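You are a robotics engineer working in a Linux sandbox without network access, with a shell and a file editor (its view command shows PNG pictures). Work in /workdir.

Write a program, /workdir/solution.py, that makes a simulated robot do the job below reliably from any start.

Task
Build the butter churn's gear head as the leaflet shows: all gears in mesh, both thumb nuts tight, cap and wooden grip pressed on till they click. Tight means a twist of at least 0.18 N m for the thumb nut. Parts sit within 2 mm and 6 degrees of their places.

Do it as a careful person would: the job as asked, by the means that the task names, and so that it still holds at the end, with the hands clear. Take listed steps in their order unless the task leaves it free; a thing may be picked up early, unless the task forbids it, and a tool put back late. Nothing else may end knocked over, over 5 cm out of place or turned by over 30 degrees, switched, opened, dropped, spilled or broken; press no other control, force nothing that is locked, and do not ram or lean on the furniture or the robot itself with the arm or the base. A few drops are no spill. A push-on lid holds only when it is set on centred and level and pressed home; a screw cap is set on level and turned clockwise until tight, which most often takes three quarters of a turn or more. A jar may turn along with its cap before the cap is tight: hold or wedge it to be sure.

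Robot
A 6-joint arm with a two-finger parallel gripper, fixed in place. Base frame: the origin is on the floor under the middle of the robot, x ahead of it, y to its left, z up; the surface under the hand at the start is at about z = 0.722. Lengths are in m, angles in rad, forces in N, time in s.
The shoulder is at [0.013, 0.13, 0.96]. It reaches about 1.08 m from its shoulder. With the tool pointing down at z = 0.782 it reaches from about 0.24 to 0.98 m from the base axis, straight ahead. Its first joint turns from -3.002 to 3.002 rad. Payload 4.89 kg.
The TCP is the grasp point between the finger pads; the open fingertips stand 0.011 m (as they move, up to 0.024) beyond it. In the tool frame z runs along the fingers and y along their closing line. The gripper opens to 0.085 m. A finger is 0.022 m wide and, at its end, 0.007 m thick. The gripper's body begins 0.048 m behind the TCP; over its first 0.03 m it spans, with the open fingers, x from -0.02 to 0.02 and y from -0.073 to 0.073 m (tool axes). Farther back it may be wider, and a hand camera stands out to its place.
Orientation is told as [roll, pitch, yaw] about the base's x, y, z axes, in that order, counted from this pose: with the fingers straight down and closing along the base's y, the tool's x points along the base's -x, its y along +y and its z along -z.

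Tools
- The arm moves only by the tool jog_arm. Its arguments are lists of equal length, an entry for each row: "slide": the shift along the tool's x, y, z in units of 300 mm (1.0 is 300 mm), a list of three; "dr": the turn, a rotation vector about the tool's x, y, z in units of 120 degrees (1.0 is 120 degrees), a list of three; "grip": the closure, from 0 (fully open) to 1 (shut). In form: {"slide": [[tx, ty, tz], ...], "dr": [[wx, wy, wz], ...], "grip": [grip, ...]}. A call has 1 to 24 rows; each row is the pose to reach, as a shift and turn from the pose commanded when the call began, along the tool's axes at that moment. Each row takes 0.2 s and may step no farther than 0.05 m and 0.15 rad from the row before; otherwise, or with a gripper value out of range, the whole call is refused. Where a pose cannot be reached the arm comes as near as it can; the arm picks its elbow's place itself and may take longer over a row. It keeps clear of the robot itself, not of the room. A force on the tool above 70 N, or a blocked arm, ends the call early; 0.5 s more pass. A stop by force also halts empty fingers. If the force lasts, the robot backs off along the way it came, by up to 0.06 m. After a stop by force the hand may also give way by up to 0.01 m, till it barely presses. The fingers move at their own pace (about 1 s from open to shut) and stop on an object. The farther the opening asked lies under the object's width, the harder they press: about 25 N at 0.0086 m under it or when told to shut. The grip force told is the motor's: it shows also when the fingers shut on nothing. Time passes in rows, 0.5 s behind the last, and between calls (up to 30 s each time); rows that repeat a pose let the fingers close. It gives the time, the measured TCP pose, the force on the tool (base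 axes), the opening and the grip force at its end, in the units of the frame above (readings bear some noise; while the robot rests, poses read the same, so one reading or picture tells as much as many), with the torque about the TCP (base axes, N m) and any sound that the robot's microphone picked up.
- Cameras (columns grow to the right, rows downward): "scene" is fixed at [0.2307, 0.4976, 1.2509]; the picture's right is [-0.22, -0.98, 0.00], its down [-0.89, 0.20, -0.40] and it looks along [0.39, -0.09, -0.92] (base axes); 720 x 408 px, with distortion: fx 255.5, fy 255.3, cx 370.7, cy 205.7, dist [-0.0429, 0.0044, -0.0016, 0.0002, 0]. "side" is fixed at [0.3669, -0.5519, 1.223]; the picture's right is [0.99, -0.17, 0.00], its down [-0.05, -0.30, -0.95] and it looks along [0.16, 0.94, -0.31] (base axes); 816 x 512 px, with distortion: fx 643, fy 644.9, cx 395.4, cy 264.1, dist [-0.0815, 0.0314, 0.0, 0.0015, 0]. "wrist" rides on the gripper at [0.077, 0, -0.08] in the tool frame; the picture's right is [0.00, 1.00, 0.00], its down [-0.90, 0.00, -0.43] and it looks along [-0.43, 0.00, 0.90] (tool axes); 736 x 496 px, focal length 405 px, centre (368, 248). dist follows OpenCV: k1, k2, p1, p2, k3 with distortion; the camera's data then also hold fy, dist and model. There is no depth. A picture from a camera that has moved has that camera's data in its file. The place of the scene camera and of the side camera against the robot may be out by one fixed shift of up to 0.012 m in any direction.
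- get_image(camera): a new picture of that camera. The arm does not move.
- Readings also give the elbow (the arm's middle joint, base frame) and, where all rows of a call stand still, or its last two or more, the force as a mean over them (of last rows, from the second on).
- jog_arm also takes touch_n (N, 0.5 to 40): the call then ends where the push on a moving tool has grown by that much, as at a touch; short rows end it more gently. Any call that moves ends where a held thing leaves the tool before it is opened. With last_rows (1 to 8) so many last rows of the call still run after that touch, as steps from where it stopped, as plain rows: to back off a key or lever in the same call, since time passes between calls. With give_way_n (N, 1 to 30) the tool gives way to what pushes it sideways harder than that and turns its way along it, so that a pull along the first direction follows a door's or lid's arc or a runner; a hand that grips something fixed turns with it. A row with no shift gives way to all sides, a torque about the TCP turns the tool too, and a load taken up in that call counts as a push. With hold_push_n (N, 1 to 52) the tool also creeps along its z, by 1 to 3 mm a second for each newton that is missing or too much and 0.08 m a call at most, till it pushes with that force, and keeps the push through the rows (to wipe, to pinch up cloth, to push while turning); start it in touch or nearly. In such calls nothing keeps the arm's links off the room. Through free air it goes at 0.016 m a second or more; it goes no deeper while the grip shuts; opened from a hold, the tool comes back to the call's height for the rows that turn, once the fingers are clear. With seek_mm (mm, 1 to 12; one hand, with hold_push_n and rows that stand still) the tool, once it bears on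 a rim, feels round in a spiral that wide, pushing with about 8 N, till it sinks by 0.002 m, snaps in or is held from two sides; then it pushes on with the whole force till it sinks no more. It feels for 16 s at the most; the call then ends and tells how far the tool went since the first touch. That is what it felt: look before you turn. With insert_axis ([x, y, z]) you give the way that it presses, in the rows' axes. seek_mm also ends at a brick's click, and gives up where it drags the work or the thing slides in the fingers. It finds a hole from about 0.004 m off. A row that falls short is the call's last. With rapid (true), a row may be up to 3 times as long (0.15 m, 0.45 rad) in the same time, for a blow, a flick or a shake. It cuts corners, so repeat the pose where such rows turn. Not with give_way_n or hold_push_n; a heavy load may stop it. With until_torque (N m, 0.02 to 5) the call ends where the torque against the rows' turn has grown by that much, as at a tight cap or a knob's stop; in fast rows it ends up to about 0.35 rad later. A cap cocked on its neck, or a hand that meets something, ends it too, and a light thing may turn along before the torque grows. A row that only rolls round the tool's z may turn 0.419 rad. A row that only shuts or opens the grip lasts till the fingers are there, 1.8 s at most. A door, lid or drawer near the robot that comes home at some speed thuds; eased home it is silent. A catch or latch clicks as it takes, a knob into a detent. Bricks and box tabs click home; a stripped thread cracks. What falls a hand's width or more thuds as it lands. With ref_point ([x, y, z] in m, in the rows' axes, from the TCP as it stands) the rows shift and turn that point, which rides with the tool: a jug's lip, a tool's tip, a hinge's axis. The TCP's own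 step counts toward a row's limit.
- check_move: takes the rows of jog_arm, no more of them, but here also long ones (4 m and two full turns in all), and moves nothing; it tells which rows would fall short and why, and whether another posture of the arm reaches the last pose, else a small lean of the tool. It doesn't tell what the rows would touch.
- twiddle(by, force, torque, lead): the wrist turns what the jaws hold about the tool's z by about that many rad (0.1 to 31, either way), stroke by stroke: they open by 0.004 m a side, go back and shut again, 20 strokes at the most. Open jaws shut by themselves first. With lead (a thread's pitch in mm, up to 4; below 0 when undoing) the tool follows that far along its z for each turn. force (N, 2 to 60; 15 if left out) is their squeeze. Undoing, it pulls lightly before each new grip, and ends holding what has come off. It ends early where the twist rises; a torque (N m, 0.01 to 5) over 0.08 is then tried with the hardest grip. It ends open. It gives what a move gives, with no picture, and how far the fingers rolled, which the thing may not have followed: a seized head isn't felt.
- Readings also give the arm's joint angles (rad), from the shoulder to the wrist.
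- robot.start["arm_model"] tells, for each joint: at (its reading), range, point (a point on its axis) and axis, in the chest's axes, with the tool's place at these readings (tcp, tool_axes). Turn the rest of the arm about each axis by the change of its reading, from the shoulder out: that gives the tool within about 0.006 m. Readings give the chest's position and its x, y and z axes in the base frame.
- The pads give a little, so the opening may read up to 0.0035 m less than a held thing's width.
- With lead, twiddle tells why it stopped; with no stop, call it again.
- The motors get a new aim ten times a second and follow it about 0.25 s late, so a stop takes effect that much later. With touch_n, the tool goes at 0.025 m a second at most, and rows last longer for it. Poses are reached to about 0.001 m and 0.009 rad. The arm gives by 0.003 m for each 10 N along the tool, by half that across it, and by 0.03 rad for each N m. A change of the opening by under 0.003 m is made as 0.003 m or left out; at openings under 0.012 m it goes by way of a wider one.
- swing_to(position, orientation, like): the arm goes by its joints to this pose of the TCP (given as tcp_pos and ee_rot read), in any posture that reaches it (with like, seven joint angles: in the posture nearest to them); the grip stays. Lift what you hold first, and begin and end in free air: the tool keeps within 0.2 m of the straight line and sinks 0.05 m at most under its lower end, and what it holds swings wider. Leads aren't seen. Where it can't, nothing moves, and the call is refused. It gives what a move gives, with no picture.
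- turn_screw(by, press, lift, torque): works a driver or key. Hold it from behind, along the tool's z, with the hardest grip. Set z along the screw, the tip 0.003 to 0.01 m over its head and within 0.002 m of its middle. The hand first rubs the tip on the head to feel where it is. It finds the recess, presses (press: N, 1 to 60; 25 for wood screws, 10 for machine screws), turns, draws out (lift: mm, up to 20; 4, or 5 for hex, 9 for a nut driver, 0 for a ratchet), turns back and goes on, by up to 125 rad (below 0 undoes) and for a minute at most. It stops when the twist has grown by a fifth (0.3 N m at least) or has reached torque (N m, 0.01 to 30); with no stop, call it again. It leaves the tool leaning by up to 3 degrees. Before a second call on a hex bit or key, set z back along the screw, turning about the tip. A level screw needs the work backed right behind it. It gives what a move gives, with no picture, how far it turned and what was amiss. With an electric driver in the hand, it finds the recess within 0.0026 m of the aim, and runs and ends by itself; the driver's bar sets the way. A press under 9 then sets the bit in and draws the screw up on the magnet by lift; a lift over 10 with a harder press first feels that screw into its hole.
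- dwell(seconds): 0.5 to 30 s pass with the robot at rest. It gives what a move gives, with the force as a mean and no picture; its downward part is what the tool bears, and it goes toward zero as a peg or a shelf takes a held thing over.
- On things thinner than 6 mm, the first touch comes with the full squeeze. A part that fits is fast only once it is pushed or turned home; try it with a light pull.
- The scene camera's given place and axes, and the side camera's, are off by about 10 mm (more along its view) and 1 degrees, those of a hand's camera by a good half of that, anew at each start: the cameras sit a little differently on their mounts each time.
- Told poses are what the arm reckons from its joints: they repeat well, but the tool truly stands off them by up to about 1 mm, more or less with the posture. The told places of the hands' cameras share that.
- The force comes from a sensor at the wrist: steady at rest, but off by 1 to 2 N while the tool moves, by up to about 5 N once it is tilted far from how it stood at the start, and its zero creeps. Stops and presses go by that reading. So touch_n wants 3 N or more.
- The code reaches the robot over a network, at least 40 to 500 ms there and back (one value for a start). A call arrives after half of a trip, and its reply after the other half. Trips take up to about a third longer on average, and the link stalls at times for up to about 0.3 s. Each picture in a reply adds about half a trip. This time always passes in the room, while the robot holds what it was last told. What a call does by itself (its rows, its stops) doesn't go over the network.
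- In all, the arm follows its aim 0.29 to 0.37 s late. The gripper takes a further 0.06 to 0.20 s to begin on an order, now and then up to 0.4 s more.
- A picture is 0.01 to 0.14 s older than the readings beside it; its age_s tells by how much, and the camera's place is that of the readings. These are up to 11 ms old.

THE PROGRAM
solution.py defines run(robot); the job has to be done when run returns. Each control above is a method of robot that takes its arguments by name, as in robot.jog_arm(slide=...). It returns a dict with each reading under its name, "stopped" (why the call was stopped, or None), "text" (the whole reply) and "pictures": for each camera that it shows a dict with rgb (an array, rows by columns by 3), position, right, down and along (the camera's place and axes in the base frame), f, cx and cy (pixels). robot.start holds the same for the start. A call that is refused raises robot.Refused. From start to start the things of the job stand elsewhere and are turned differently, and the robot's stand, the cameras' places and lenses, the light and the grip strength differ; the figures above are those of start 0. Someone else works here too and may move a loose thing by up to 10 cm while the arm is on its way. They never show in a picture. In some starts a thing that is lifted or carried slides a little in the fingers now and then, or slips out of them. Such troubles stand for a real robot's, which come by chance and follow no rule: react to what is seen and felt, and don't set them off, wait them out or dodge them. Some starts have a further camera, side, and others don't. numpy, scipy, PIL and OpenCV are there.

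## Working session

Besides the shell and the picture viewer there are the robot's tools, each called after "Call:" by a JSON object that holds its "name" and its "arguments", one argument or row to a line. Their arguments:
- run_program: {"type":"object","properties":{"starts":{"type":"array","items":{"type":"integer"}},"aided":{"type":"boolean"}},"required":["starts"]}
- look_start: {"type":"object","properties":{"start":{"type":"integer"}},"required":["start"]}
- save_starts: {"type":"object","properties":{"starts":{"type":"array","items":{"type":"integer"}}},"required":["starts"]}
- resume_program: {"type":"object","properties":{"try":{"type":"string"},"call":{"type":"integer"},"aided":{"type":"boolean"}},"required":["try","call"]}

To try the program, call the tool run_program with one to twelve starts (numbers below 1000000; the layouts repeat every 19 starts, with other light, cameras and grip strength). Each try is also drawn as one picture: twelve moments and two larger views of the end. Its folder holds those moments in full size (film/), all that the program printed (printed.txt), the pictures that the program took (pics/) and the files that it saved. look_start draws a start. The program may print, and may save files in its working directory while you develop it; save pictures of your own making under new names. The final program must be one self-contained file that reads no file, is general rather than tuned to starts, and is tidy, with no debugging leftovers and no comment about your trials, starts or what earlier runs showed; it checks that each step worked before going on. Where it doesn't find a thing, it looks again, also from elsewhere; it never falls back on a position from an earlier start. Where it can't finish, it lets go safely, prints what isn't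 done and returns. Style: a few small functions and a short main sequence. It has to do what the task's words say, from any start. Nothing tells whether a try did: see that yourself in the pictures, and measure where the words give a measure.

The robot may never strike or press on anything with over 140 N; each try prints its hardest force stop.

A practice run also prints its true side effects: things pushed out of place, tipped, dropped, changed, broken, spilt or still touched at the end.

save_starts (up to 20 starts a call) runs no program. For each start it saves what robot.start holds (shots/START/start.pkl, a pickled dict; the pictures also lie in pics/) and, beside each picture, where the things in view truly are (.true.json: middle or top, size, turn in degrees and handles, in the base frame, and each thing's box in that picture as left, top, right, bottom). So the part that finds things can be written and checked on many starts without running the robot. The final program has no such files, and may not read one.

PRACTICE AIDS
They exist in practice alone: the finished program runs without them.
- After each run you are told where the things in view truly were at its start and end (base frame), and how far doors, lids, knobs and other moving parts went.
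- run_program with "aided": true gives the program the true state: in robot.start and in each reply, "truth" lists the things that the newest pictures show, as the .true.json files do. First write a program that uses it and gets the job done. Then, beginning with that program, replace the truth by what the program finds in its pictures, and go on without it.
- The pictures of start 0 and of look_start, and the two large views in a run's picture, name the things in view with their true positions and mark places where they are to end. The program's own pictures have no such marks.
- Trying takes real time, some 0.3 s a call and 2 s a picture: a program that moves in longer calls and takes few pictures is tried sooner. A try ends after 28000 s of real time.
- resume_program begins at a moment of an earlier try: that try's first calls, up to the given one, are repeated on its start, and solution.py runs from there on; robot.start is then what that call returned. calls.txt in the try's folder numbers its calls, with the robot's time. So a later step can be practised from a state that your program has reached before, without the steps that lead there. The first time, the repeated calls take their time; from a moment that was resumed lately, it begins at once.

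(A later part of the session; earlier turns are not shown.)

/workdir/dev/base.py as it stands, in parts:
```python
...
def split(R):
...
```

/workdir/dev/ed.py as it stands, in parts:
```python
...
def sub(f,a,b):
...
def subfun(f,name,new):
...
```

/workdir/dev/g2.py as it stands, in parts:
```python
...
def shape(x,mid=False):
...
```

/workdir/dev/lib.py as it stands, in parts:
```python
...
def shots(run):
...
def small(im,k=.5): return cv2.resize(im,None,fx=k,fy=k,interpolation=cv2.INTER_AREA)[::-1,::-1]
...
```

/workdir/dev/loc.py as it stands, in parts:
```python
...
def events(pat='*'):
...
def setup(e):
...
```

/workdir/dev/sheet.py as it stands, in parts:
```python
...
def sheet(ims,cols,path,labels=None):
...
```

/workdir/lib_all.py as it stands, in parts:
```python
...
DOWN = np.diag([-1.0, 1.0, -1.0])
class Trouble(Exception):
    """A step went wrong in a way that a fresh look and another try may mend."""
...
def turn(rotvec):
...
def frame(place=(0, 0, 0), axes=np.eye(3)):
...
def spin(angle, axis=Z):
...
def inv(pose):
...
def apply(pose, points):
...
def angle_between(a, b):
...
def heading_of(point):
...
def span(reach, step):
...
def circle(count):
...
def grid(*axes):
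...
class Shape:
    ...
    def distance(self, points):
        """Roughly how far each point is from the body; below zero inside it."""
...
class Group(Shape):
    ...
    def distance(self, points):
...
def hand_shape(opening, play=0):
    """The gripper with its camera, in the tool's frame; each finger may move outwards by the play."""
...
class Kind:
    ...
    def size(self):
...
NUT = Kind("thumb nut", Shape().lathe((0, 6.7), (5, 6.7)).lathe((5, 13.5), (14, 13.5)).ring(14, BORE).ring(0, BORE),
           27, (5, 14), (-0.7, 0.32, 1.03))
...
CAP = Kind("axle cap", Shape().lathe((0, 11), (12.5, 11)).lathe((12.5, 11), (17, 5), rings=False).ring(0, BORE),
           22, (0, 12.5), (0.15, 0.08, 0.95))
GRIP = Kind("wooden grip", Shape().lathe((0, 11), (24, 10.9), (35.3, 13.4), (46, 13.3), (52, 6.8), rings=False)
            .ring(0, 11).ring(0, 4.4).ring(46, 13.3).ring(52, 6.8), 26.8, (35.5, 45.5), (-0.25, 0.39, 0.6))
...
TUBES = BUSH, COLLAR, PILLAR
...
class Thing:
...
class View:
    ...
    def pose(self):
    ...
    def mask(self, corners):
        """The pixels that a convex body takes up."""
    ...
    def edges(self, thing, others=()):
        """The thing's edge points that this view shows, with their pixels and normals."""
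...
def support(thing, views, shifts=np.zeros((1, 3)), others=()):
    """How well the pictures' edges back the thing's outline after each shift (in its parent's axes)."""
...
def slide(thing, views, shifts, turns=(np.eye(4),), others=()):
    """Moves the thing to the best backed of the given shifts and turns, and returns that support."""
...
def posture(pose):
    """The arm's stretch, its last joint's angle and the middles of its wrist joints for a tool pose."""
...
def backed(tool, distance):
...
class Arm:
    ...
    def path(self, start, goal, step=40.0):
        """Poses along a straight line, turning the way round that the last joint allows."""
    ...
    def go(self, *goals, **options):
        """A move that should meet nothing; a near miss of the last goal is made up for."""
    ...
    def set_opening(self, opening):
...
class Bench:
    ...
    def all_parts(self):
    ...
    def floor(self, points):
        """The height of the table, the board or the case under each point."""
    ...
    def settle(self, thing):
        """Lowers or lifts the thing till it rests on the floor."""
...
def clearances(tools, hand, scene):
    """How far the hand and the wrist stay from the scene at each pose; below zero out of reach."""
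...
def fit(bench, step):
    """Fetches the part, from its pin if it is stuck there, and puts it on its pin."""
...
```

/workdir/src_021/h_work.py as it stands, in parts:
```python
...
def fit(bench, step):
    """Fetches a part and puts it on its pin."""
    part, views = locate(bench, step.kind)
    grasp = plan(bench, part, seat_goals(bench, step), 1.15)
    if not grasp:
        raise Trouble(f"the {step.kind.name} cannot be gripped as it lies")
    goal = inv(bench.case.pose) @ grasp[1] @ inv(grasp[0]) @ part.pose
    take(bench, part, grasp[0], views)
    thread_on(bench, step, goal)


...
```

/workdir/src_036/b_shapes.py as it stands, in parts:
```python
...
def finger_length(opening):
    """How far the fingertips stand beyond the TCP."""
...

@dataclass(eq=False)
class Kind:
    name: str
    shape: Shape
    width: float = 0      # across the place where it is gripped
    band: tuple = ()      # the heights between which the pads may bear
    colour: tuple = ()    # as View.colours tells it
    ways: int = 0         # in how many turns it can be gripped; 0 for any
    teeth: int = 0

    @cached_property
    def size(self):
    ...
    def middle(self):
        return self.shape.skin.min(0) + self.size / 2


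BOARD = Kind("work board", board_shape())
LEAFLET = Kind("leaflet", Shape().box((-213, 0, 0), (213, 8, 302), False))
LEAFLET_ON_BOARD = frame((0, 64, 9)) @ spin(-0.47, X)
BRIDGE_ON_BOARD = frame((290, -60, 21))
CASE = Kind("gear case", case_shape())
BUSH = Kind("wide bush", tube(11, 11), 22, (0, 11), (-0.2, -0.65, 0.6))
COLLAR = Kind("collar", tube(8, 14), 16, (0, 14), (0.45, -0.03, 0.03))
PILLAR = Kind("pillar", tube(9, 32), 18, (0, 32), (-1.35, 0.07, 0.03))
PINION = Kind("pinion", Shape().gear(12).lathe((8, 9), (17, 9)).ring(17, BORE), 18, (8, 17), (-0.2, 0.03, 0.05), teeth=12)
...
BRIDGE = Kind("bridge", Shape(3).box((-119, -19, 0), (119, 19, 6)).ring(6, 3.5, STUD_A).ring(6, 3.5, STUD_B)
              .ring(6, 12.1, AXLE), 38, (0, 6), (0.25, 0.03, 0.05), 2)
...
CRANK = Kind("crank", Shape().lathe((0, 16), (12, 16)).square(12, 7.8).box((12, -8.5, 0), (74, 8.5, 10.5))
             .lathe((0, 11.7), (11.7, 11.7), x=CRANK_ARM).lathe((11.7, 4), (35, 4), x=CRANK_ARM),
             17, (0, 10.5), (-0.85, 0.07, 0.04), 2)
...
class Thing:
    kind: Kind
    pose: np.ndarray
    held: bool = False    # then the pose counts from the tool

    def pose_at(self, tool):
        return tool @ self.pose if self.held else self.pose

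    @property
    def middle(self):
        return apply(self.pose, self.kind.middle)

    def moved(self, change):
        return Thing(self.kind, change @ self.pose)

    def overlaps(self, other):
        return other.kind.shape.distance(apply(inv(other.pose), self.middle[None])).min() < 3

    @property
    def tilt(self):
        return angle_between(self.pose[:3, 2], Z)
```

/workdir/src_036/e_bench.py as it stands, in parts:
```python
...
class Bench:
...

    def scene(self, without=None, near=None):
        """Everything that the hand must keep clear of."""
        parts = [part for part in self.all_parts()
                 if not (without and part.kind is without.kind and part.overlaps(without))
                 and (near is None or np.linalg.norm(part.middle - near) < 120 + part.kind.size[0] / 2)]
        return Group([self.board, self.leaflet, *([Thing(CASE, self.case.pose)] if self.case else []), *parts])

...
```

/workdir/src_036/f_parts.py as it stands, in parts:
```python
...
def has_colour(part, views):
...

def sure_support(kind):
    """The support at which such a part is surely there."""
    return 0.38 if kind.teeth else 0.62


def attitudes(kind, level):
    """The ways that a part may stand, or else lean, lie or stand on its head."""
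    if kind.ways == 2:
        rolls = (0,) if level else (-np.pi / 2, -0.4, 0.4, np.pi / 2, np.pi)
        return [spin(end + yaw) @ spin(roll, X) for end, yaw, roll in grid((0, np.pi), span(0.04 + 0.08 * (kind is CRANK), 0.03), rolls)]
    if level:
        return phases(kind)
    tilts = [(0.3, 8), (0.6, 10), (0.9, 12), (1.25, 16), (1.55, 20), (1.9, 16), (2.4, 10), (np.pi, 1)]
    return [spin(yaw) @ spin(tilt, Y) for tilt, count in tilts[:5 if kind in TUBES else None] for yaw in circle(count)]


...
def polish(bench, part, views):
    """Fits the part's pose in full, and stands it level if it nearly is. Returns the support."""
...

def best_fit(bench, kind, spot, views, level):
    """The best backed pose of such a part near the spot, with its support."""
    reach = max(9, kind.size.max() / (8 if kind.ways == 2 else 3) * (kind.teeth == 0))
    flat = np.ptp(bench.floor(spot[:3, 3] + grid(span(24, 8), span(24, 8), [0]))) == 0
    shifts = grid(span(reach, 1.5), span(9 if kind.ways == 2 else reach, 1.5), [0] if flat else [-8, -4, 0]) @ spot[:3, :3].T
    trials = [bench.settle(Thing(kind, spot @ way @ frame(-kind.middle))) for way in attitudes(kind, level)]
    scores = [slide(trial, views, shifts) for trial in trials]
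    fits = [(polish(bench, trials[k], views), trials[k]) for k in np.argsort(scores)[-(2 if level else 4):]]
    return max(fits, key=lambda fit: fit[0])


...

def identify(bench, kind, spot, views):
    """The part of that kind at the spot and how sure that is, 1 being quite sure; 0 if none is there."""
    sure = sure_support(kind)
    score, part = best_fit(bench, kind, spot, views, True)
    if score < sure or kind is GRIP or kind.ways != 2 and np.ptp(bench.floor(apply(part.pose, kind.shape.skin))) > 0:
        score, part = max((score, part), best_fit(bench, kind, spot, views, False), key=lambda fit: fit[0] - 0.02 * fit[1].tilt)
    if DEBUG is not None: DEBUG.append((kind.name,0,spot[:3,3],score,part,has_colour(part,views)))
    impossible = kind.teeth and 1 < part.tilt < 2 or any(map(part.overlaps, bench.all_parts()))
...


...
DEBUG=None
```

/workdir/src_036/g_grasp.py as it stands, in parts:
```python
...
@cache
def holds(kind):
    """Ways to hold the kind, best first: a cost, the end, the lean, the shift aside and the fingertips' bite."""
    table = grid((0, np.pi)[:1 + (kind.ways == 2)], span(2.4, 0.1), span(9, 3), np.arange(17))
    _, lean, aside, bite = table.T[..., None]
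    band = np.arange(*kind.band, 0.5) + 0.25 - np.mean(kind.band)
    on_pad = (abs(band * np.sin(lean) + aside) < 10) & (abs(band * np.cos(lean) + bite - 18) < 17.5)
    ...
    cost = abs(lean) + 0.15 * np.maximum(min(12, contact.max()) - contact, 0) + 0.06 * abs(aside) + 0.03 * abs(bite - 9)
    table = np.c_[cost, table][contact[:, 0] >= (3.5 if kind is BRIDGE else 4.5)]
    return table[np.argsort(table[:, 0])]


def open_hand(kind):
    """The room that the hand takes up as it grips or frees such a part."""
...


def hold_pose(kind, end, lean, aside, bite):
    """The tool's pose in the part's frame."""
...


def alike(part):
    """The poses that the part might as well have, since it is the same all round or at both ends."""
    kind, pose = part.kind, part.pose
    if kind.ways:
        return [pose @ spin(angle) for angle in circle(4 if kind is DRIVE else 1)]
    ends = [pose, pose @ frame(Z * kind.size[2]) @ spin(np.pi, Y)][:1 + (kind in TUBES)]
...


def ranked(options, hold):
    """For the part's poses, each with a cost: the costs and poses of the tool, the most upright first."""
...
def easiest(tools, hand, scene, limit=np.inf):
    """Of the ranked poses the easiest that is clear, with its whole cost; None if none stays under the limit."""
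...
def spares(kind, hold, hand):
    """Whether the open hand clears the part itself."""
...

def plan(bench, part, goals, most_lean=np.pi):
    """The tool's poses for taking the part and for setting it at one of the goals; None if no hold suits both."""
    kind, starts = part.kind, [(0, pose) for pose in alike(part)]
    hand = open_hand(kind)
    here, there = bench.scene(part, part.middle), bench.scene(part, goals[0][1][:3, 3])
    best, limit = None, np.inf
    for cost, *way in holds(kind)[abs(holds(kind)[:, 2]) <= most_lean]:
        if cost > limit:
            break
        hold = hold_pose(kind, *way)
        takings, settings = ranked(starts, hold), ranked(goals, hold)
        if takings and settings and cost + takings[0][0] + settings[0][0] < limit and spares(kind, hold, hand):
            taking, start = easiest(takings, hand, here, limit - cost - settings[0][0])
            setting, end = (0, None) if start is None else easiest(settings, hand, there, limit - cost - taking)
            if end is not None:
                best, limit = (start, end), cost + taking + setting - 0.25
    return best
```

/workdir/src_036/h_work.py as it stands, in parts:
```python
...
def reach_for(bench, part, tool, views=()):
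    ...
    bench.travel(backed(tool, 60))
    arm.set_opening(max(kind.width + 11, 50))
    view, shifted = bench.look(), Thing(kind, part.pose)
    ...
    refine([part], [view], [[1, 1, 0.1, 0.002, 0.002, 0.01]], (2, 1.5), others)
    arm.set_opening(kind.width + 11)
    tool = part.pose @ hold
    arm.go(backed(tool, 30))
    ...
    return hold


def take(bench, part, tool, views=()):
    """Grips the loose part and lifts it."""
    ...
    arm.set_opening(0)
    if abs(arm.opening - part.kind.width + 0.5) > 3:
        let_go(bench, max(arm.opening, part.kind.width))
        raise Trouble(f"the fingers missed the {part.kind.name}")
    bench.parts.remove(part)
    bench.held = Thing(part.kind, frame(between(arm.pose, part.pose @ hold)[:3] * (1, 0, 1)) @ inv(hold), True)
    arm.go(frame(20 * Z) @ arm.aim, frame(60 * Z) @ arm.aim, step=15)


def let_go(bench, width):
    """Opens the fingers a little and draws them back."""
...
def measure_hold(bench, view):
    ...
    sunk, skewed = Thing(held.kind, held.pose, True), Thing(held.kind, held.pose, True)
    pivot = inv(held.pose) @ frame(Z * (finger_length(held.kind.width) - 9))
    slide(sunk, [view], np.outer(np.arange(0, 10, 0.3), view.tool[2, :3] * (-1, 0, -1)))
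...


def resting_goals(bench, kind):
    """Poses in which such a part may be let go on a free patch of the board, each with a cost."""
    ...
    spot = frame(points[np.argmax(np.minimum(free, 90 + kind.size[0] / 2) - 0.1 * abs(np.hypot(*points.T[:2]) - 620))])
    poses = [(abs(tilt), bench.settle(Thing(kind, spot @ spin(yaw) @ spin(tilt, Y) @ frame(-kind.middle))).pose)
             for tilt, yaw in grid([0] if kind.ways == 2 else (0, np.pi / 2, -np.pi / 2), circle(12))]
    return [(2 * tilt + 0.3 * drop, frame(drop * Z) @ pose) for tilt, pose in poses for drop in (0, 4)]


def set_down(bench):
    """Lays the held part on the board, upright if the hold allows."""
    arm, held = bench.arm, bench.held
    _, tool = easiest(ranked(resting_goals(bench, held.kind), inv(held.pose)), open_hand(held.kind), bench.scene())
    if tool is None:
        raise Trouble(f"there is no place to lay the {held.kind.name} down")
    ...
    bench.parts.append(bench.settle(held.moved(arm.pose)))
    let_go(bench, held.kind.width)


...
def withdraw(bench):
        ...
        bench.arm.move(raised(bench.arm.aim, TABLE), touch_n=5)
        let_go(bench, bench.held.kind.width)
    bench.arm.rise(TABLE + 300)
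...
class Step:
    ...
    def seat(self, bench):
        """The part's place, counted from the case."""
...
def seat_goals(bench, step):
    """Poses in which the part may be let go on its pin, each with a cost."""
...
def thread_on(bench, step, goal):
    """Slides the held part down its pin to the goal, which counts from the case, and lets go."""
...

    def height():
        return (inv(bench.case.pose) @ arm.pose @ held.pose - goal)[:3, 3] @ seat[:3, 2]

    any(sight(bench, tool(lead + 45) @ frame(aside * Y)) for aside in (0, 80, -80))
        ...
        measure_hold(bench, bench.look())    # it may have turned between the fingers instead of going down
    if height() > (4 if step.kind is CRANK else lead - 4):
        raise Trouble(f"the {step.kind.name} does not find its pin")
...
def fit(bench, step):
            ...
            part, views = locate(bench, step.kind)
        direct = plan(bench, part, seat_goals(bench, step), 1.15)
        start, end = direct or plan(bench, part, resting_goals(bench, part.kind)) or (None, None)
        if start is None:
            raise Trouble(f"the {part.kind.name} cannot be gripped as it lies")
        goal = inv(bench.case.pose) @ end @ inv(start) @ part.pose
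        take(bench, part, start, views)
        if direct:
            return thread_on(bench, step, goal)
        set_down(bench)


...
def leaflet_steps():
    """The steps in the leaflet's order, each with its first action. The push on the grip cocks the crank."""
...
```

View /workdir/pics/t.png

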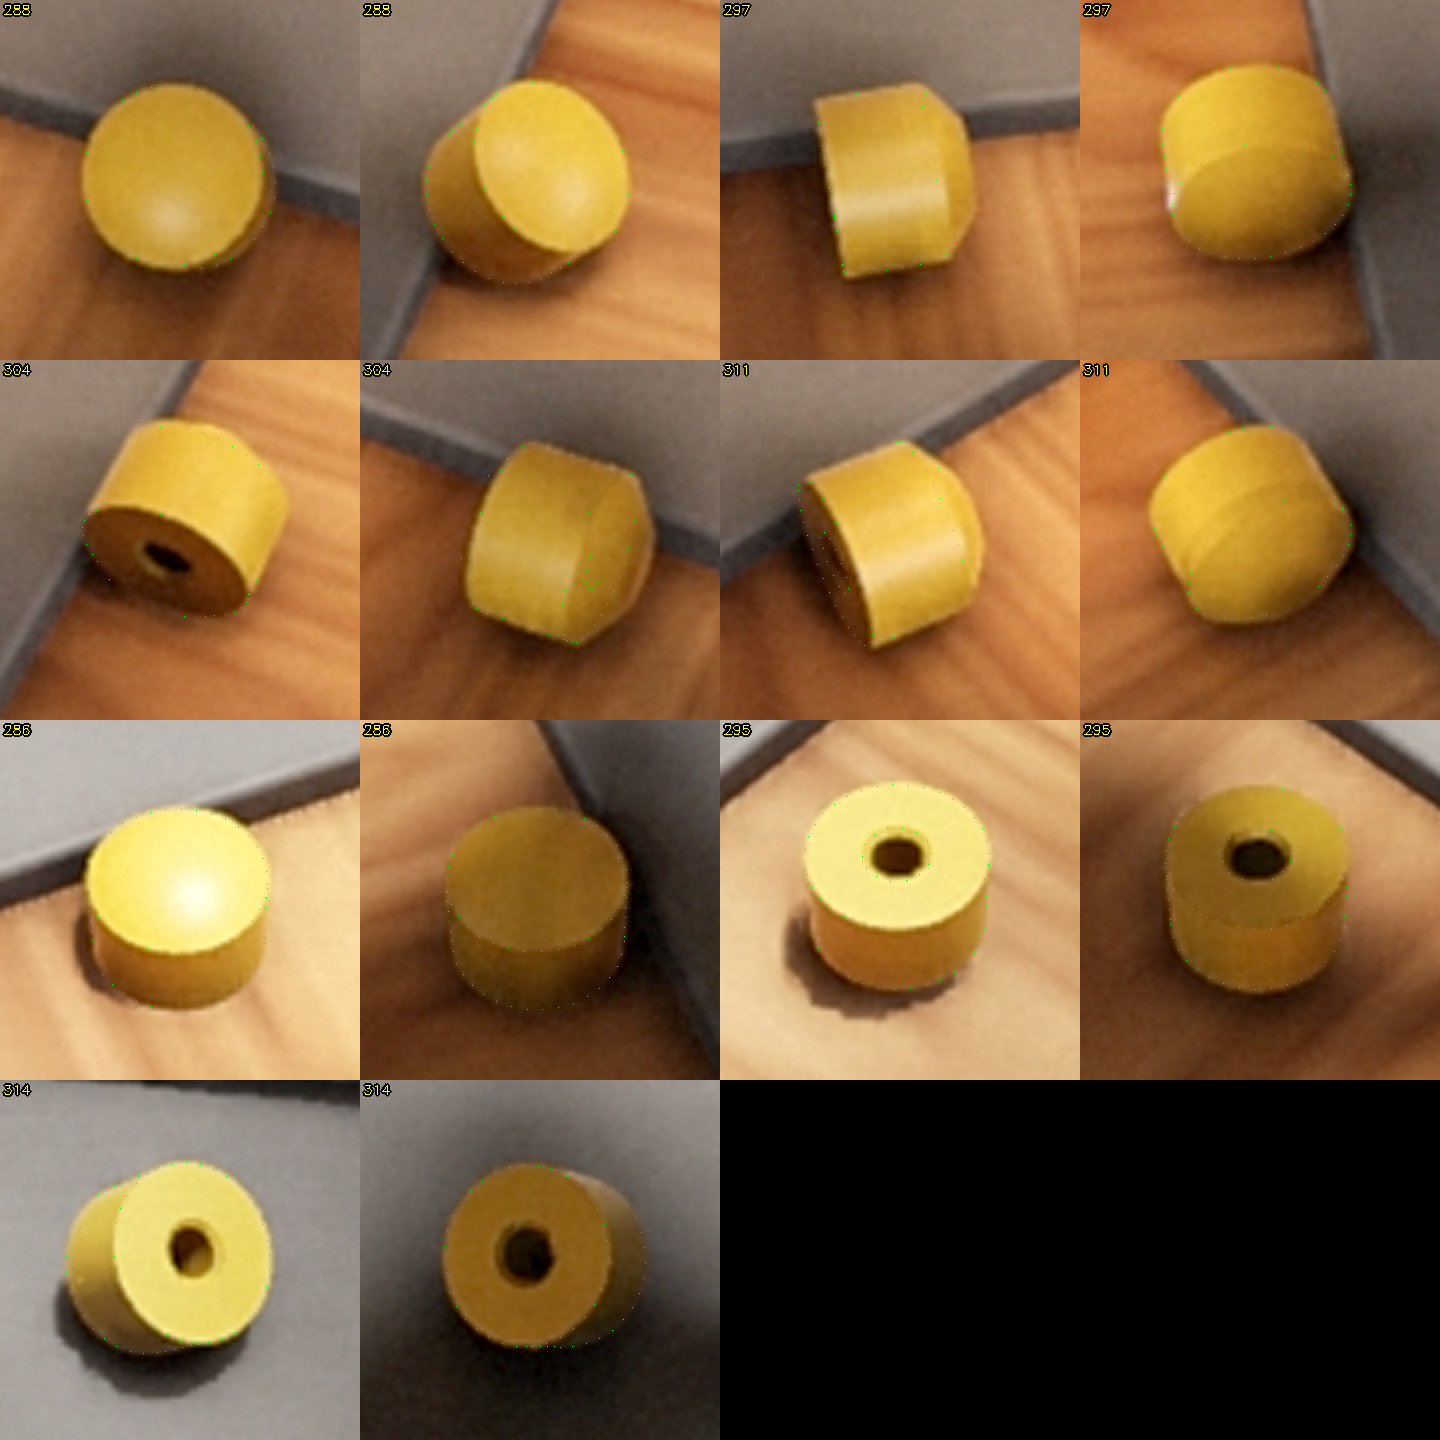

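```bash
cd /workdir && cat > /tmp/e1.py <<'E'
import sys; sys.path.insert(0,'dev')
from ed import *
f='src/f_parts.py'
sub(f,'''def sure_support(kind):''','''def unexplained(part, views):
    """How much of an edge the views show within the part's outline where it has none, such as a bore."""
    energies = []
    for view in views:
        inside = cv2.erode(view.mask(apply(part.pose, part.kind.shape.skin)), np.ones((7, 7))) > view.covered
        gaps = cdist(np.argwhere(inside)[:, ::-1], view.edges(part)[1]).min(1, initial=9)
        energies += list(view.energy[inside][gaps > 3])
    return sum(energies) / max(len(energies), 1)


def sure_support(kind):''')
subfun(f,'best_fit','''
def likely_fits(bench, kind, spot, views, level):
    """The best backed poses of such a part near the spot, each with its support."""
    reach = max(9, kind.size.max() / (8 if kind.ways == 2 else 3) * (kind.teeth == 0))
    flat = np.ptp(bench.floor(spot[:3, 3] + grid(span(24, 8), span(24, 8), [0]))) == 0
    shifts = grid(span(reach, 1.5), span(9 if kind.ways == 2 else reach, 1.5), [0] if flat else [-8, -4, 0]) @ spot[:3, :3].T
    trials = [bench.settle(Thing(kind, spot @ way @ frame(-kind.middle))) for way in attitudes(kind, level)]
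    scores = [slide(trial, views, shifts) for trial in trials]
    return [(polish(bench, trials[k], views), trials[k]) for k in np.argsort(scores)[-(2 if level else 10 if kind is CAP else 4):]]
''')
subfun(f,'identify','''
def identify(bench, kind, spot, views, thorough=False):
    """The part of that kind at the spot and how sure that is, 1 being quite sure; 0 if none is there."""
    sure, fits = sure_support(kind), likely_fits(bench, kind, spot, views, True)
    score, part = max(fits, key=lambda fit: fit[0])
    if thorough or score < sure or kind is GRIP or kind.ways != 2 and np.ptp(bench.floor(apply(part.pose, kind.shape.skin))) > 0:
        fits += likely_fits(bench, kind, spot, views, False)
        score, part = max(fits, key=lambda fit: fit[0] - 0.02 * fit[1].tilt - unexplained(fit[1], views) * (kind in (CAP, NUT)))
    if DEBUG is not None: DEBUG.append((kind.name,fits,spot[:3,3],score,part,has_colour(part,views)))
    impossible = kind.teeth and 1 < part.tilt < 2 or any(map(part.overlaps, bench.all_parts()))
    return score / sure * (score > 0.72 * sure and has_colour(part, views) and not impossible), part
''')
sub(f,"identify(bench, kind, spot, views)\n            if score:","identify(bench, kind, spot, views, thorough=True)\n            if score:")
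E
python3 /tmp/e1.py && cat > dev/k2.py <<'E'
from loc import *
import sys,time
rng=np.random.default_rng(0); names=sys.argv[2:]
for e in events(sys.argv[1]):
    if names and e['kind'].split()[-1] not in names: continue
    b,kind,V=setup(e); t=e['true']; lib.DEBUG=[]; t0=time.time()
    yaw=np.radians(t['yaw'] if t else 0)*(kind.ways==2)
    s,p=identify(b,kind,frame(e['mid']+rng.normal(0,1.5,3),turn(Z*yaw)),V,True); fits=lib.DEBUG[0][1]
    tl,tt=np.degrees(p.tilt),t['tilt'] if t else -1
    if kind in TUBES: tl,tt=min(tl,180-tl),min(tt,180-tt)
    rows=sorted([(f[0],unexplained(f[1],V),np.degrees(f[1].tilt)) for f in fits],key=lambda r:r[1]*(kind in(CAP,NUT))-r[0])
    other=[r for r in rows if min(abs(r[2]-np.degrees(p.tilt)),abs(180-r[2]-np.degrees(p.tilt)) if kind in TUBES else 99)>20][:2]
    bad=abs(tl-tt)>5 or not s
    if bad or names: print('BAD' if bad else '   ',e['run'][-3:],e['shot'],e['kind'],'true',tt,'got %.0f s %.2f'%(tl,s),' '.join('(%.2f u%.2f t%d)'%r for r in rows[:1]+other),'%.0fs'%(time.time()-t0),flush=True)
E
./py dev/k2.py '*' cap nut
```

```text
    120 103 thumb nut true 0 got 0 s 1.34 (0.83 u0.19 t0) 1s
    120 113 thumb nut true 0 got 0 s 1.24 (0.77 u0.20 t0) (0.57 u0.34 t36) 1s
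    120 146 axle cap true 0 got 0 s 1.48 (0.92 u0.26 t0) (0.00 u0.29 t179) (0.00 u0.37 t59) 1s
    126 110 thumb nut true 0 got 1 s 1.35 (0.83 u0.16 t0) (0.61 u0.33 t36) 1s
    126 120 thumb nut true 0 got 0 s 1.34 (0.83 u0.17 t0) 1s
    126 155 axle cap true 0 got 0 s 1.46 (0.91 u0.36 t0) (0.00 u0.37 t179) (0.00 u0.45 t31) 1s
    127 95 thumb nut true 0 got 0 s 1.31 (0.81 u0.25 t0) (0.00 u0.39 t34) 1s
    127 105 thumb nut true 40 got 38 s 1.19 (0.74 u0.18 t38) (0.45 u0.32 t2) 1s
    127 140 axle cap true 0 got 0 s 1.47 (0.91 u0.34 t0) (0.00 u0.36 t179) (0.00 u0.42 t56) 1s
    129 128 thumb nut true 0 got 0 s 1.30 (0.81 u0.29 t0) 1s
    129 138 thumb nut true 0 got 0 s 1.32 (0.82 u0.28 t0) (0.58 u0.43 t38) 1s
    129 174 axle cap true 0 got 0 s 1.47 (0.91 u0.28 t0) (0.00 u0.32 t179) (0.00 u0.40 t67) 1s
    131 138 thumb nut true 0 got 0 s 1.32 (0.82 u0.18 t0) (0.58 u0.35 t37) (0.57 u0.35 t35) 1s
    131 148 thumb nut true 0 got 0 s 1.34 (0.83 u0.17 t0) (0.60 u0.35 t37) (0.58 u0.34 t37) 1s
    131 183 axle cap true 0 got 0 s 1.46 (0.90 u0.31 t0) (0.00 u0.32 t178) (0.00 u0.40 t47) 1s
    174 96 thumb nut true 0 got 0 s 1.30 (0.80 u0.21 t0) (0.00 u0.39 t39) 1s
    174 106 thumb nut true 0 got 0 s 1.31 (0.81 u0.22 t0) (0.61 u0.38 t37) 1s
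    174 144 axle cap true 0 got 0 s 1.49 (0.92 u0.31 t0) (0.00 u0.32 t179) (0.00 u0.40 t44) 1s
    133 220 thumb nut true 0 got 0 s 1.32 (0.82 u0.21 t0) (0.63 u0.36 t33) 1s
    133 227 thumb nut true 0 got 0 s 1.34 (0.83 u0.20 t0) 1s
    133 288 axle cap true 33 got 33 s 1.47 (0.91 u0.27 t32) (0.62 u0.35 t141) (0.52 u0.41 t1) 1s
    133 297 axle cap true 87 got 86 s 1.17 (0.73 u0.46 t85) (0.55 u0.49 t46) (0.53 u0.48 t34) 1s
    133 304 axle cap true 87 got 86 s 1.08 (0.67 u0.38 t86) (0.63 u0.45 t18) (0.60 u0.46 t33) 1s
    133 311 axle cap true 90 got 87 s 1.07 (0.67 u0.44 t86) (0.60 u0.48 t34) (0.60 u0.50 t14) 1s
    135 211 thumb nut true 0 got 0 s 1.37 (0.85 u0.18 t0) (0.62 u0.35 t34) 1s
    135 220 thumb nut true 0 got 0 s 1.34 (0.83 u0.20 t0) (0.00 u0.37 t37) 1s
    135 239 thumb nut true 90 got 90 s 1.00 (0.62 u0.62 t89) (0.35 u0.65 t50) (0.00 u0.70 t14) 1s
    135 248 thumb nut true 0 got 0 s 1.35 (0.84 u0.19 t0) (0.00 u0.36 t35) (0.00 u0.36 t37) 1s
    140 199 thumb nut true 0 got 0 s 1.34 (0.83 u0.17 t0) (0.62 u0.34 t37) 1s
    140 208 thumb nut true 0 got 0 s 1.34 (0.83 u0.15 t0) 1s
    140 229 thumb nut true 180 got 179 s 1.20 (0.74 u0.38 t179) (0.00 u0.48 t0) (0.00 u0.48 t2) 1s
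    141 190 thumb nut true 0 got 0 s 1.36 (0.84 u0.23 t0) (0.61 u0.39 t37) (0.00 u0.37 t38) 1s
    141 199 thumb nut true 13 got 14 s 1.29 (0.80 u0.18 t13) 1s
    141 218 thumb nut true 90 got 90 s 1.22 (0.76 u0.51 t90) (0.00 u0.56 t5) 1s
    141 227 thumb nut true 0 got 0 s 0.87 (0.54 u0.23 t0) (0.42 u0.31 t36) (0.40 u0.32 t35) 1s
    141 286 axle cap true 0 got 0 s 1.28 (0.79 u0.38 t0) (0.00 u0.40 t179) (0.00 u0.42 t33) 1s
BAD 141 295 axle cap true -1 got 180 s 1.21 (0.75 u0.27 t179) (0.73 u0.37 t0) (0.73 u0.38 t0) 1s
    141 314 axle cap true 141 got 141 s 1.42 (0.88 u0.25 t140) (0.89 u0.35 t39) (0.89 u0.35 t39) 1s
```

```bash
cd /workdir && sed -i 's/energies += list(view.energy\[inside\]\[gaps > 3\])/energies += list(view.energy[inside][gaps > 3] ** 3)/' src/f_parts.py && ./py dev/k2.py '036*' cap && (./py dev/k2.py '035*' > /tmp/a.txt 2>&1 & ./py dev/k2.py '036*' > /tmp/b.txt 2>&1; wait; cat /tmp/a.txt /tmp/b.txt)
```

```text
    133 288 axle cap true 33 got 32 s 1.47 (0.91 u0.05 t32) (0.71 u0.06 t146) (0.55 u0.17 t6) 1s
    133 297 axle cap true 87 got 86 s 1.17 (0.73 u0.19 t85) (0.55 u0.22 t35) (0.55 u0.23 t46) 1s
    133 304 axle cap true 87 got 86 s 1.08 (0.67 u0.11 t86) (0.64 u0.22 t19) (0.62 u0.22 t20) 1s
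    133 311 axle cap true 90 got 88 s 1.03 (0.64 u0.18 t87) (0.60 u0.22 t34) (0.60 u0.24 t17) 1s
    141 286 axle cap true 0 got 0 s 1.28 (0.79 u0.13 t0) (0.00 u0.15 t179) (0.00 u0.20 t34) 1s
BAD 141 295 axle cap true -1 got 180 s 1.21 (0.75 u0.09 t179) (0.73 u0.20 t0) (0.73 u0.20 t0) 1s
    141 314 axle cap true 141 got 141 s 1.42 (0.88 u0.12 t140) (0.89 u0.23 t39) (0.89 u0.23 t39) 1s
BAD 141 295 axle cap true -1 got 180 s 1.21 (0.75 u0.09 t179) (0.73 u0.20 t0) (0.73 u0.20 t0) 1s
```

```bash
cd /workdir && sed -i 's/ - unexplained(fit\[1\], views) \* (kind in (CAP, NUT)))/ - unexplained(fit[1], views))/' src/f_parts.py && sed -i 's/r\[1\]\*(kind in(CAP,NUT))-r\[0\]/r[1]-r[0]/' dev/k2.py && (./py dev/k2.py '035*' > /tmp/a.txt 2>&1 & ./py dev/k2.py '036*' > /tmp/b.txt 2>&1; wait; cat /tmp/a.txt /tmp/b.txt); ./py dev/k2.py '036_start13[48]' pinion
```

```text
BAD 141 295 axle cap true -1 got 180 s 1.21 (0.75 u0.09 t179) (0.73 u0.20 t0) (0.73 u0.20 t0) 1s
    134 32 pinion true 0 got 0 s 1.17 (0.44 u0.38 t0) 1s
    134 41 pinion true 133 got 132 s 1.00 (0.38 u0.29 t132) (0.19 u0.38 t70) (0.00 u0.36 t95) 1s
    134 49 pinion true 0 got 0 s 1.30 (0.49 u0.30 t0) 1s
    134 68 pinion true 133 got 132 s 1.02 (0.39 u0.20 t132) (0.31 u0.35 t105) (0.24 u0.37 t54) 1s
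    134 74 pinion true 133 got 133 s 1.01 (0.39 u0.28 t132) (0.00 u0.36 t87) (0.00 u0.39 t46) 1s
    134 96 pinion true 133 got 132 s 0.99 (0.38 u0.28 t132) (0.00 u0.37 t43) (0.00 u0.37 t91) 1s
    134 118 pinion true 133 got 133 s 1.03 (0.39 u0.28 t132) (0.00 u0.34 t95) (0.00 u0.39 t47) 2s
    138 40 pinion true 0 got 0 s 1.42 (0.54 u0.29 t0) 1s
    138 49 pinion true 180 got 179 s 1.60 (0.61 u0.22 t178) (0.23 u0.25 t92) (0.19 u0.41 t1) 1s
    138 55 pinion true 180 got 179 s 1.57 (0.60 u0.22 t178) (0.21 u0.32 t111) (0.14 u0.36 t144) 1s
    138 61 pinion true 180 got 179 s 1.56 (0.59 u0.22 t178) (0.21 u0.27 t102) (0.19 u0.29 t101) 1s
BAD 138 67 pinion true 180 got 107 s 0.00 (0.23 u0.29 t107) (0.21 u0.38 t11) (0.17 u0.40 t2) 1s
```

```bash
cd /workdir && grep -n -E "^ *10(0[5-9]|1[0-4])\b" runs/036_start133/calls.txt | cut -c1-260; cat > dev/k3.py <<'E'
from loc import *
e=[e for e in events('036_start133') if e['shot']==297][0]
b,kind,V=setup(e); s,p=identify(b,kind,frame(e['mid']),V,True); b.parts.append(p)
S=shots('036_start133'); tool=S[297]['tool']; print(tool, posture(tool))
scene=b.scene(p); hand=hand_shape(33)
for d in (0,15,30,45,60):
    t=backed(tool,-d); print(d,t[:3,3],clearances([t],hand,scene), 'corners z',apply(t,hand.corners)[:,2].reshape(-1,8).min(1))
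    for q in b.all_parts():
        g=hand.distance(apply(inv(t)@q.pose,q.kind.shape.skin)).min()
        if g<40: print('    ',q.kind.name,'%.1f'%g, apply(inv(t)@q.pose,q.kind.shape.skin)[hand.distance(apply(inv(t)@q.pose,q.kind.shape.skin)).argmin()])
    print('   joints',posture(t)[2].round(),cdist(posture(t)[2],scene.skin).min(1))
sheet([small(gam(cv2.imdecode(S[297]['rgb'],1),.8),1)],1,'/workdir/pics/t.png',[298])
E
./py dev/k3.py
```

```text
1005:1005 2467.3 s get_image
1006:1006 2477.6 s jog_arm
1007:1007 2479.9 s jog_arm
1008:1008 2481.2 s jog_arm
1009:1009 2483.2 s jog_arm
1010:1010 2483.4 s get_image
1011:1011 2485.5 s jog_arm
1012:1012 2486.7 s jog_arm
1013:1013 2489.6 s jog_arm
1014:1014 2493.4 s jog_arm
[[ -0.56   0.67  -0.48 449.7 ]
 [  0.24   0.69   0.68 485.6 ]
 [  0.79   0.27  -0.55 785.9 ]
 [  0.     0.     0.     1.  ]] (np.float64(492.4276764673778), np.float64(0.7668016445996059), array([[566.66, 320.5 , 918.3 ],
       [479.93, 289.94, 956.81],
       [524.43, 163.65, 956.81]]))
0 [449.7 485.6 785.9] [-6.14] corners z [757.83 761.63 771.14 771.82 768.5  774.16 784.73 790.21 776.86 770.47]
     pinion 32.0 [ -89.97  -27.64 -106.89]
     pillar 20.6 [ -73.84  -45.61 -118.63]
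     collar 31.6 [ -89.59    2.13 -118.81]
     collar 21.4 [ -79.36  -26.29 -116.35]
     bridge 6.6 [ -63.52  -31.65 -108.23]
     thumb nut 14.0 [ -63.46  -39.01 -120.6 ]
     wooden grip -6.1 [ -29.52   20.37 -161.41]
     crank 15.5 [ -51.59   25.33 -151.57]
   joints [[567. 321. 918.]
 [480. 290. 957.]
 [524. 164. 957.]] [ 80.16 155.61 233.41]
15 [442.44 495.84 777.69] [-6.14] corners z [749.62 753.42 762.93 763.61 760.28 765.95 776.52 782.   768.65 762.25]
     axle cap 35.6 [-6.18 -2.21 59.45]
     pinion 32.0 [ -89.97  -27.64 -121.89]
     pillar 22.1 [ -75.59  -47.07 -128.47]
     collar 31.6 [ -89.59    2.13 -133.81]
     collar 22.1 [ -79.38  -23.42 -130.12]
     bridge 12.0 [ -68.34  -33.1  -119.97]
     thumb nut 21.7 [ -57.61  -45.13 -129.68]
     wooden grip -6.1 [ -29.52   20.37 -176.41]
     crank 15.5 [ -51.59   25.33 -166.57]
   joints [[559. 331. 910.]
 [472. 298. 946.]
 [520. 173. 946.]] [ 67.86 148.8  219.33]
30 [435.19 506.08 769.47] [-6.14] corners z [741.41 745.21 754.71 755.39 752.07 757.73 768.31 773.78 760.44 754.04]
     axle cap 20.6 [-6.18 -2.21 44.45]
     pinion 32.0 [ -89.97  -27.64 -136.89]
     pillar 26.9 [ -84.65  -51.86 -133.78]
     collar 36.8 [ -94.1     6.89 -144.77]
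     collar 31.8 [ -87.61  -22.66 -139.77]
     bridge 25.7 [ -62.99  -47.99 -133.7 ]
     thumb nut 23.9 [ -52.14  -40.23 -150.98]
     wooden grip -6.1 [ -29.52   20.37 -191.41]
     crank 15.5 [ -51.59   25.33 -181.57]
   joints [[552. 341. 902.]
 [465. 306. 935.]
 [515. 182. 935.]] [ 56.65 143.18 205.25]
45 [427.93 516.33 761.26] [-14.79] corners z [733.19 736.99 746.5  747.18 743.86 749.52 760.09 765.57 752.22 745.83]
     axle cap 7.6 [-0.87 -8.93 31.43]
     pinion 35.7 [ -93.65  -34.87 -140.31]
     pillar 34.3 [ -90.27  -56.49 -142.33]
     bridge 28.5 [ -66.19  -24.21 -153.87]
     thumb nut 23.9 [ -52.14  -40.23 -165.98]
     wooden grip -6.1 [ -29.52   20.37 -206.41]
     crank 15.5 [ -51.59   25.33 -196.57]
   joints [[545. 351. 894.]
 [458. 314. 925.]
 [510. 191. 925.]] [ 47.21 134.65 191.19]
60 [420.68 526.57 753.05] [-21.73] corners z [724.98 728.78 738.29 738.96 735.64 741.31 751.88 757.36 744.01 737.61]
     axle cap 3.4 [ -6.63 -13.06  24.61]
     bridge 28.5 [ -66.19  -24.21 -168.87]
     thumb nut 23.9 [ -52.14  -40.23 -180.98]
     wooden grip -6.1 [ -29.52   20.37 -221.41]
     crank 15.5 [ -51.59   25.33 -211.57]
   joints [[538. 361. 885.]
 [450. 322. 914.]
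 [505. 200. 914.]] [ 40.27 125.59 177.18]
```

```bash
cd /workdir && cat > /tmp/e2.py <<'E'
import sys; sys.path.insert(0,'dev')
from ed import *
f='src/b_shapes.py'
sub(f,'''@dataclass(eq=False)
class Kind:''','''@dataclass(eq=False)
class Waist:
    """A place where a part can be gripped. The fingers close along the y of its pose."""
    pose: np.ndarray
    width: float
    length: float         # along z, over which the pads may bear
    ways: int = 0


@dataclass(eq=False)
class Kind:''')
sub(f,'''        return self.shape.skin.min(0) + self.size / 2

''','''        return self.shape.skin.min(0) + self.size / 2

    @cached_property
    def waists(self):
        """The usual place to grip it, and one for when it lies badly: a gear's rim or a round part's two ends."""
        usual = Waist(frame((self.middle[0] * (self is CRANK), 0, np.mean(self.band))), self.width, np.ptp(self.band), self.ways)
        if self.teeth:
            return [usual, Waist(frame(4 * Z), 2.5 * self.teeth + 4.4, 8)]
        return [usual] if self.ways else [usual, Waist(frame(self.middle, np.c_[Y, Z, X]), self.size[2], 9)]

''')
sub(f,'''    held: bool = False    # then the pose counts from the tool

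''','''    held: bool = False    # then the pose counts from the tool
    way: int = 0          # by which of its waists it is gripped

    @property
    def waist(self):
        return self.kind.waists[self.way]

''')
f='src/e_bench.py'
sub(f,'''    def scene(self, without=None, near=None):
        """Everything that the hand must keep clear of."""
        parts = [part for part in self.all_parts()
                 if not (without and part.kind is without.kind and part.overlaps(without))
                 and (near is None or np.linalg.norm(part.middle - near) < 120 + part.kind.size[0] / 2)]
''','''    def scene(self, without=None):
        """Everything that the hand must keep clear of."""
        parts = [part for part in self.all_parts() if not (without and part.kind is without.kind and part.overlaps(without))]
''')
f='src/f_parts.py'
sub(f,'''(2.4, 10), (np.pi, 1)]
    return [spin(yaw) @ spin(tilt, Y) for tilt, count in tilts[:5 if kind in TUBES else None] for yaw in circle(count)]''',
'''(2.4, 10), (np.pi, 5 if kind.teeth else 1)]
    return [spin(yaw) @ spin(tilt, Y) @ spin(np.pi / (kind.teeth or 1))
            for tilt, count in tilts[:5 if kind in TUBES else None] for yaw in circle(count)]''')
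f='src/g_grasp.py'
sub(f,'''def holds(kind):
    """Ways to hold the kind, best first: a cost, the end, the lean, the shift aside and the fingertips' bite."""
    table = grid((0, np.pi)[:1 + (kind.ways == 2)], span(2.4, 0.1), span(9, 3), np.arange(17))''','''def holds(waist):
    """Ways to hold the waist, best first: a cost, the end, the lean, the shift aside and the fingertips' bite."""
    table = grid((0, np.pi)[:1 + (waist.ways == 2)], span(2.4, 0.1), span(9, 3), np.arange(17))''')
sub(f,"band = np.arange(*kind.band, 0.5) + 0.25 - np.mean(kind.band)","band = np.arange(0.25, waist.length, 0.5) - waist.length / 2")
sub(f,"(3.5 if kind is BRIDGE else 4.5)","min(4.5, waist.length - 2.5)")
subfun(f,'open_hand','''
def open_hand(waist):
    """The room that the hand takes up as it grips or frees the waist."""
    return hand_shape(round(waist.width + 3), 4)
''')
subfun(f,'hold_pose','''
def hold_pose(waist, end, lean, aside, bite):
    """The tool's pose in the part's frame."""
    return waist.pose @ spin(end) @ spin(lean, Y) @ frame((aside, 0, finger_length(waist.width) - bite), DOWN)
''')
sub(f,"    if kind.ways:\n        return [pose @","    if part.waist.ways:\n        return [pose @")
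subfun(f,'plan','''
def plan(bench, part, goals, most_lean=np.pi):
    """The tool's poses for taking the part and for setting it at one of the goals; None if no hold suits both."""
    waist, starts = part.waist, [(0, pose) for pose in alike(part)]
    hand, scene = open_hand(waist), bench.scene(part)
    best, limit = None, np.inf
    for cost, *way in holds(waist)[abs(holds(waist)[:, 2]) <= most_lean]:
        if cost > limit:
            break
        hold = hold_pose(waist, *way)
        takings, settings = ranked(starts, hold), ranked(goals, hold)
        if takings and settings and cost + takings[0][0] + settings[0][0] < limit and spares(part.kind, hold, hand):
            taking, start = easiest(takings, hand, scene, limit - cost - settings[0][0])
            setting, end = (0, None) if start is None else easiest(settings, hand, scene, limit - cost - taking)
            if end is not None:
                best, limit = (start, end), cost + taking + setting - 0.25
    return best


''')
f='src/h_work.py'
sub(f,"arm.set_opening(max(kind.width + 11, 50))","arm.set_opening(max(part.waist.width + 11, 50))")
sub(f,"    arm.set_opening(kind.width + 11)\n","    arm.set_opening(part.waist.width + 11)\n")
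sub(f,'''    if abs(arm.opening - part.kind.width + 0.5) > 3:
        let_go(bench, max(arm.opening, part.kind.width))''','''    if abs(arm.opening - part.waist.width + 0.5) > 3:
        let_go(bench, max(arm.opening, part.waist.width))''')
sub(f,"@ inv(hold), True)\n    arm.go(frame(20","@ inv(hold), True, part.way)\n    arm.go(frame(20")
sub(f,"finger_length(held.kind.width)","finger_length(held.waist.width)")
sub(f,'''    poses = [(abs(tilt), bench.settle(Thing(kind, spot @ spin(yaw) @ spin(tilt, Y) @ frame(-kind.middle))).pose)
             for tilt, yaw in grid([0] if kind.ways == 2 else (0, np.pi / 2, -np.pi / 2), circle(12))]
    return [(2 * tilt + 0.3 * drop, frame(drop * Z) @ pose) for tilt, pose in poses for drop in (0, 4)]
''','''    poses = [(abs(tilt), bench.settle(Thing(kind, spot @ spin(yaw) @ spin(tilt, Y) @ frame(-kind.middle))).pose)
             for tilt, yaw in grid(span(np.pi / 2 * (kind.ways != 2), np.pi / 6), circle(12))]
    return [(5 * tilt + 0.3 * drop, frame(drop * Z) @ pose) for tilt, pose in poses for drop in drops]
''')
sub(f,"def resting_goals(bench, kind):","def resting_goals(bench, kind, drops=(0, 4)):")
sub(f,'''    _, tool = easiest(ranked(resting_goals(bench, held.kind), inv(held.pose)), open_hand(held.kind), bench.scene())
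''','''    hold = spin(-heading_of(held.pose[2, :3]) * (held.kind.ways != 2)) @ inv(held.pose)
    _, tool = easiest(ranked(resting_goals(bench, held.kind, (0, 4, 8)), hold), open_hand(held.waist), bench.scene())
''')
sub(f,"    let_go(bench, held.kind.width)\n","    let_go(bench, held.waist.width)\n\n\n"+'''def lay_out(bench, part, views):
    """Takes a part that cannot go to its pin from where it lies, and lays it down more handily."""
    for part.way in range(len(part.kind.waists)):
        grasp = plan(bench, part, resting_goals(bench, part.kind))
        if grasp:
            take(bench, part, grasp[0], views)
            return set_down(bench)
    raise Trouble(f"the {part.kind.name} cannot be gripped as it lies")
''')
sub(f,"let_go(bench, bench.held.kind.width)","let_go(bench, bench.held.waist.width)")
sub(f,'''        direct = plan(bench, part, seat_goals(bench, step), 1.15)
        start, end = direct or plan(bench, part, resting_goals(bench, part.kind)) or (None, None)
        if start is None:
            raise Trouble(f"the {part.kind.name} cannot be gripped as it lies")
        goal = inv(bench.case.pose) @ end @ inv(start) @ part.pose
        take(bench, part, start, views)
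        if direct:
            return thread_on(bench, step, goal)
        set_down(bench)
''','''        grasp = plan(bench, part, seat_goals(bench, step), 1.15)
        if grasp:
            goal = inv(bench.case.pose) @ grasp[1] @ inv(grasp[0]) @ part.pose
            take(bench, part, grasp[0], views)
            return thread_on(bench, step, goal)
        lay_out(bench, part, views)
''')
sub(f,'''    def height():
        return (inv(bench.case.pose) @ arm.pose @ held.pose - goal)[:3, 3] @ seat[:3, 2]
''','''    def offset():
        return (inv(bench.case.pose) @ arm.pose @ held.pose - goal)[:3, 3] @ seat[:3, :3]

    def height():
        return offset()[2]
''')
sub(f,"    if height() > (4 if step.kind is CRANK else lead - 4):","    if height() > (4 if step.kind is CRANK else lead - 4) or np.hypot(*offset()[:2]) > 7:")
E
python3 /tmp/e2.py && cat > dev/k4.py <<'E'
from loc import *
import sys,time
steps={(s.kind.name):s for s,_ in leaflet_steps()}
def tl(t): return round(np.degrees(angle_between(t[:3,2],-Z)))
for e in events(sys.argv[1]):
    if (e['tilt']<10)!=(len(sys.argv)>2): continue
    b,kind,V=setup(e); t=e['true']; lib.DEBUG=[]
    s,p=identify(b,kind,frame(e['mid'],turn(Z*np.radians(t['yaw'] if t else 0)*(kind.ways==2))),V,True); b.parts.append(p); t0=time.time()
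    step=[s for s,_ in leaflet_steps() if s.kind is kind and not any(f.kind is kind and abs(f.x-s.x)<1 for f in b.fitted)][0]
    g=plan(b,p,seat_goals(b,step),1.15); out='direct %s'%(g and [tl(x) for x in g]); 
    if not g:
        for p.way in range(len(kind.waists)):
            g=plan(b,p,resting_goals(b,kind)); out+=' | %.0fs way %d %s'%(time.time()-t0,p.way,g and [tl(x) for x in g])
            if g:
                held=Thing(kind,inv(g[0])@p.pose,True,p.way); b.parts.remove(p)
                hold = spin(-heading_of(held.pose[2, :3]) * (held.kind.ways != 2)) @ inv(held.pose)
                _, tool = easiest(ranked(resting_goals(b, held.kind, (0, 4, 8)), hold), open_hand(held.waist), b.scene())
                out+=' rests at %.0f; set_down %s'%(np.degrees(held.moved(g[1]).tilt),tool is not None and (tl(tool),round(np.degrees(held.moved(tool).tilt)))); break
    print(e['run'][-3:],e['shot'],e['kind'],'%.0f'%np.degrees(p.tilt),out,'%.0fs'%(time.time()-t0),flush=True)
E
(timeout 560 ./py dev/k4.py '036_start1[4]*' > /tmp/a.txt 2>&1; timeout 300 ./py dev/k4.py '035*' >> /tmp/a.txt 2>&1 ) & timeout 560 ./py dev/k4.py '036_start13*' > /tmp/b.txt 2>&1; wait; cat /tmp/a.txt /tmp/b.txt
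```

```text
140 151 pillar 90 direct [39, 53] 7s
140 229 thumb nut 179 direct None | 23s way 0 [59, 30] rests at 90; set_down (30, 90) 23s
141 199 thumb nut 14 direct [14, 0] 1s
141 218 thumb nut 90 direct [44, 46] 1s
141 265 wooden grip 86 direct [34, 46] 2s
141 274 wooden grip 86 direct [40, 41] 1s
141 314 axle cap 140 direct None | 7s way 0 [39, 43] rests at 60; set_down (43, 60) 7s
120 32 wide bush 26 direct [18, 17] 13s
120 134 wooden grip 86 direct [29, 53] 3s
126 75 pillar 91 direct [55, 35] 10s
126 142 wooden grip 85 direct [34, 48] 2s
127 105 thumb nut 38 direct [27, 11] 2s
127 128 wooden grip 86 direct [34, 47] 2s
129 38 pinion 20 direct [20, 0] 0s
129 66 pillar 90 direct [56, 35] 8s
129 162 wooden grip 86 direct [57, 26] 1s
131 45 wide bush 90 direct [39, 52] 7s
131 48 wide bush 90 direct [38, 52] 8s
131 63 pinion 15 direct [15, 0] 0s
131 171 wooden grip 86 direct [40, 41] 1s
174 31 pinion 21 direct [21, 0] 0s
174 38 pinion 29 direct [29, 0] 0s
174 130 wooden grip 104 direct [44, 59] 4s
133 150 pillar 90 direct [33, 58] 18s
133 260 wooden grip 86 direct [40, 39] 1s
133 267 wooden grip 86 direct [40, 39] 1s
133 276 wooden grip 86 direct [40, 39] 1s
133 288 axle cap 32 direct [32, 2] 2s
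133 297 axle cap 86 direct None | 26s way 0 [19, 44] rests at 30; set_down (44, 30) 26s
133 304 axle cap 88 direct None | 27s way 0 [20, 44] rests at 30; set_down (44, 30) 27s
133 311 axle cap 88 direct [55, 36] 10s
134 41 pinion 112 direct None | 4s way 0 [20, 37] rests at 60; set_down (37, 60) 4s
134 68 pinion 119 direct None | 3s way 0 None | 5s way 1 None 5s
134 74 pinion 115 direct None | 3s way 0 [23, 37] rests at 60; set_down (37, 60) 3s
134 96 pinion 112 direct None | 3s way 0 [30, 56] rests at 30; set_down (56, 30) 3s
134 118 pinion 117 direct None | 3s way 0 [20, 43] rests at 60; set_down (43, 60) 3s
135 38 pinion 18 direct [18, 0] 0s
135 45 pinion 17 direct [17, 0] 0s
135 151 pillar 90 direct [38, 52] 9s
135 239 thumb nut 90 direct None | 20s way 0 [21, 39] rests at 30; set_down (39, 30) 20s
135 277 wooden grip 71 direct [37, 31] 1s
135 286 wooden grip 86 direct None | 49s way 0 None | 60s way 1 [15, 30] rests at 60; set_down (30, 60) 60s
135 292 wooden grip 86 direct None | 52s way 0 None | 62s way 1 [16, 30] rests at 60; set_down (30, 60) 62s
135 298 wooden grip 86 direct None | 50s way 0 None | 60s way 1 [16, 30] rests at 60; set_down (30, 60) 60s
135 304 wooden grip 86 direct None | 51s way 0 None | 61s way 1 [15, 30] rests at 60; set_down (30, 60) 61s
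138 49 pinion 179 direct None | 1s way 0 None | 2s way 1 None 2s
138 55 pinion 179 direct None | 1s way 0 None | 2s way 1 None 2s
138 61 pinion 179 direct None | 1s way 0 None | 2s way 1 None 2s
138 67 pinion 179 direct None | 1s way 0 None | 2s way 1 None 2s
```

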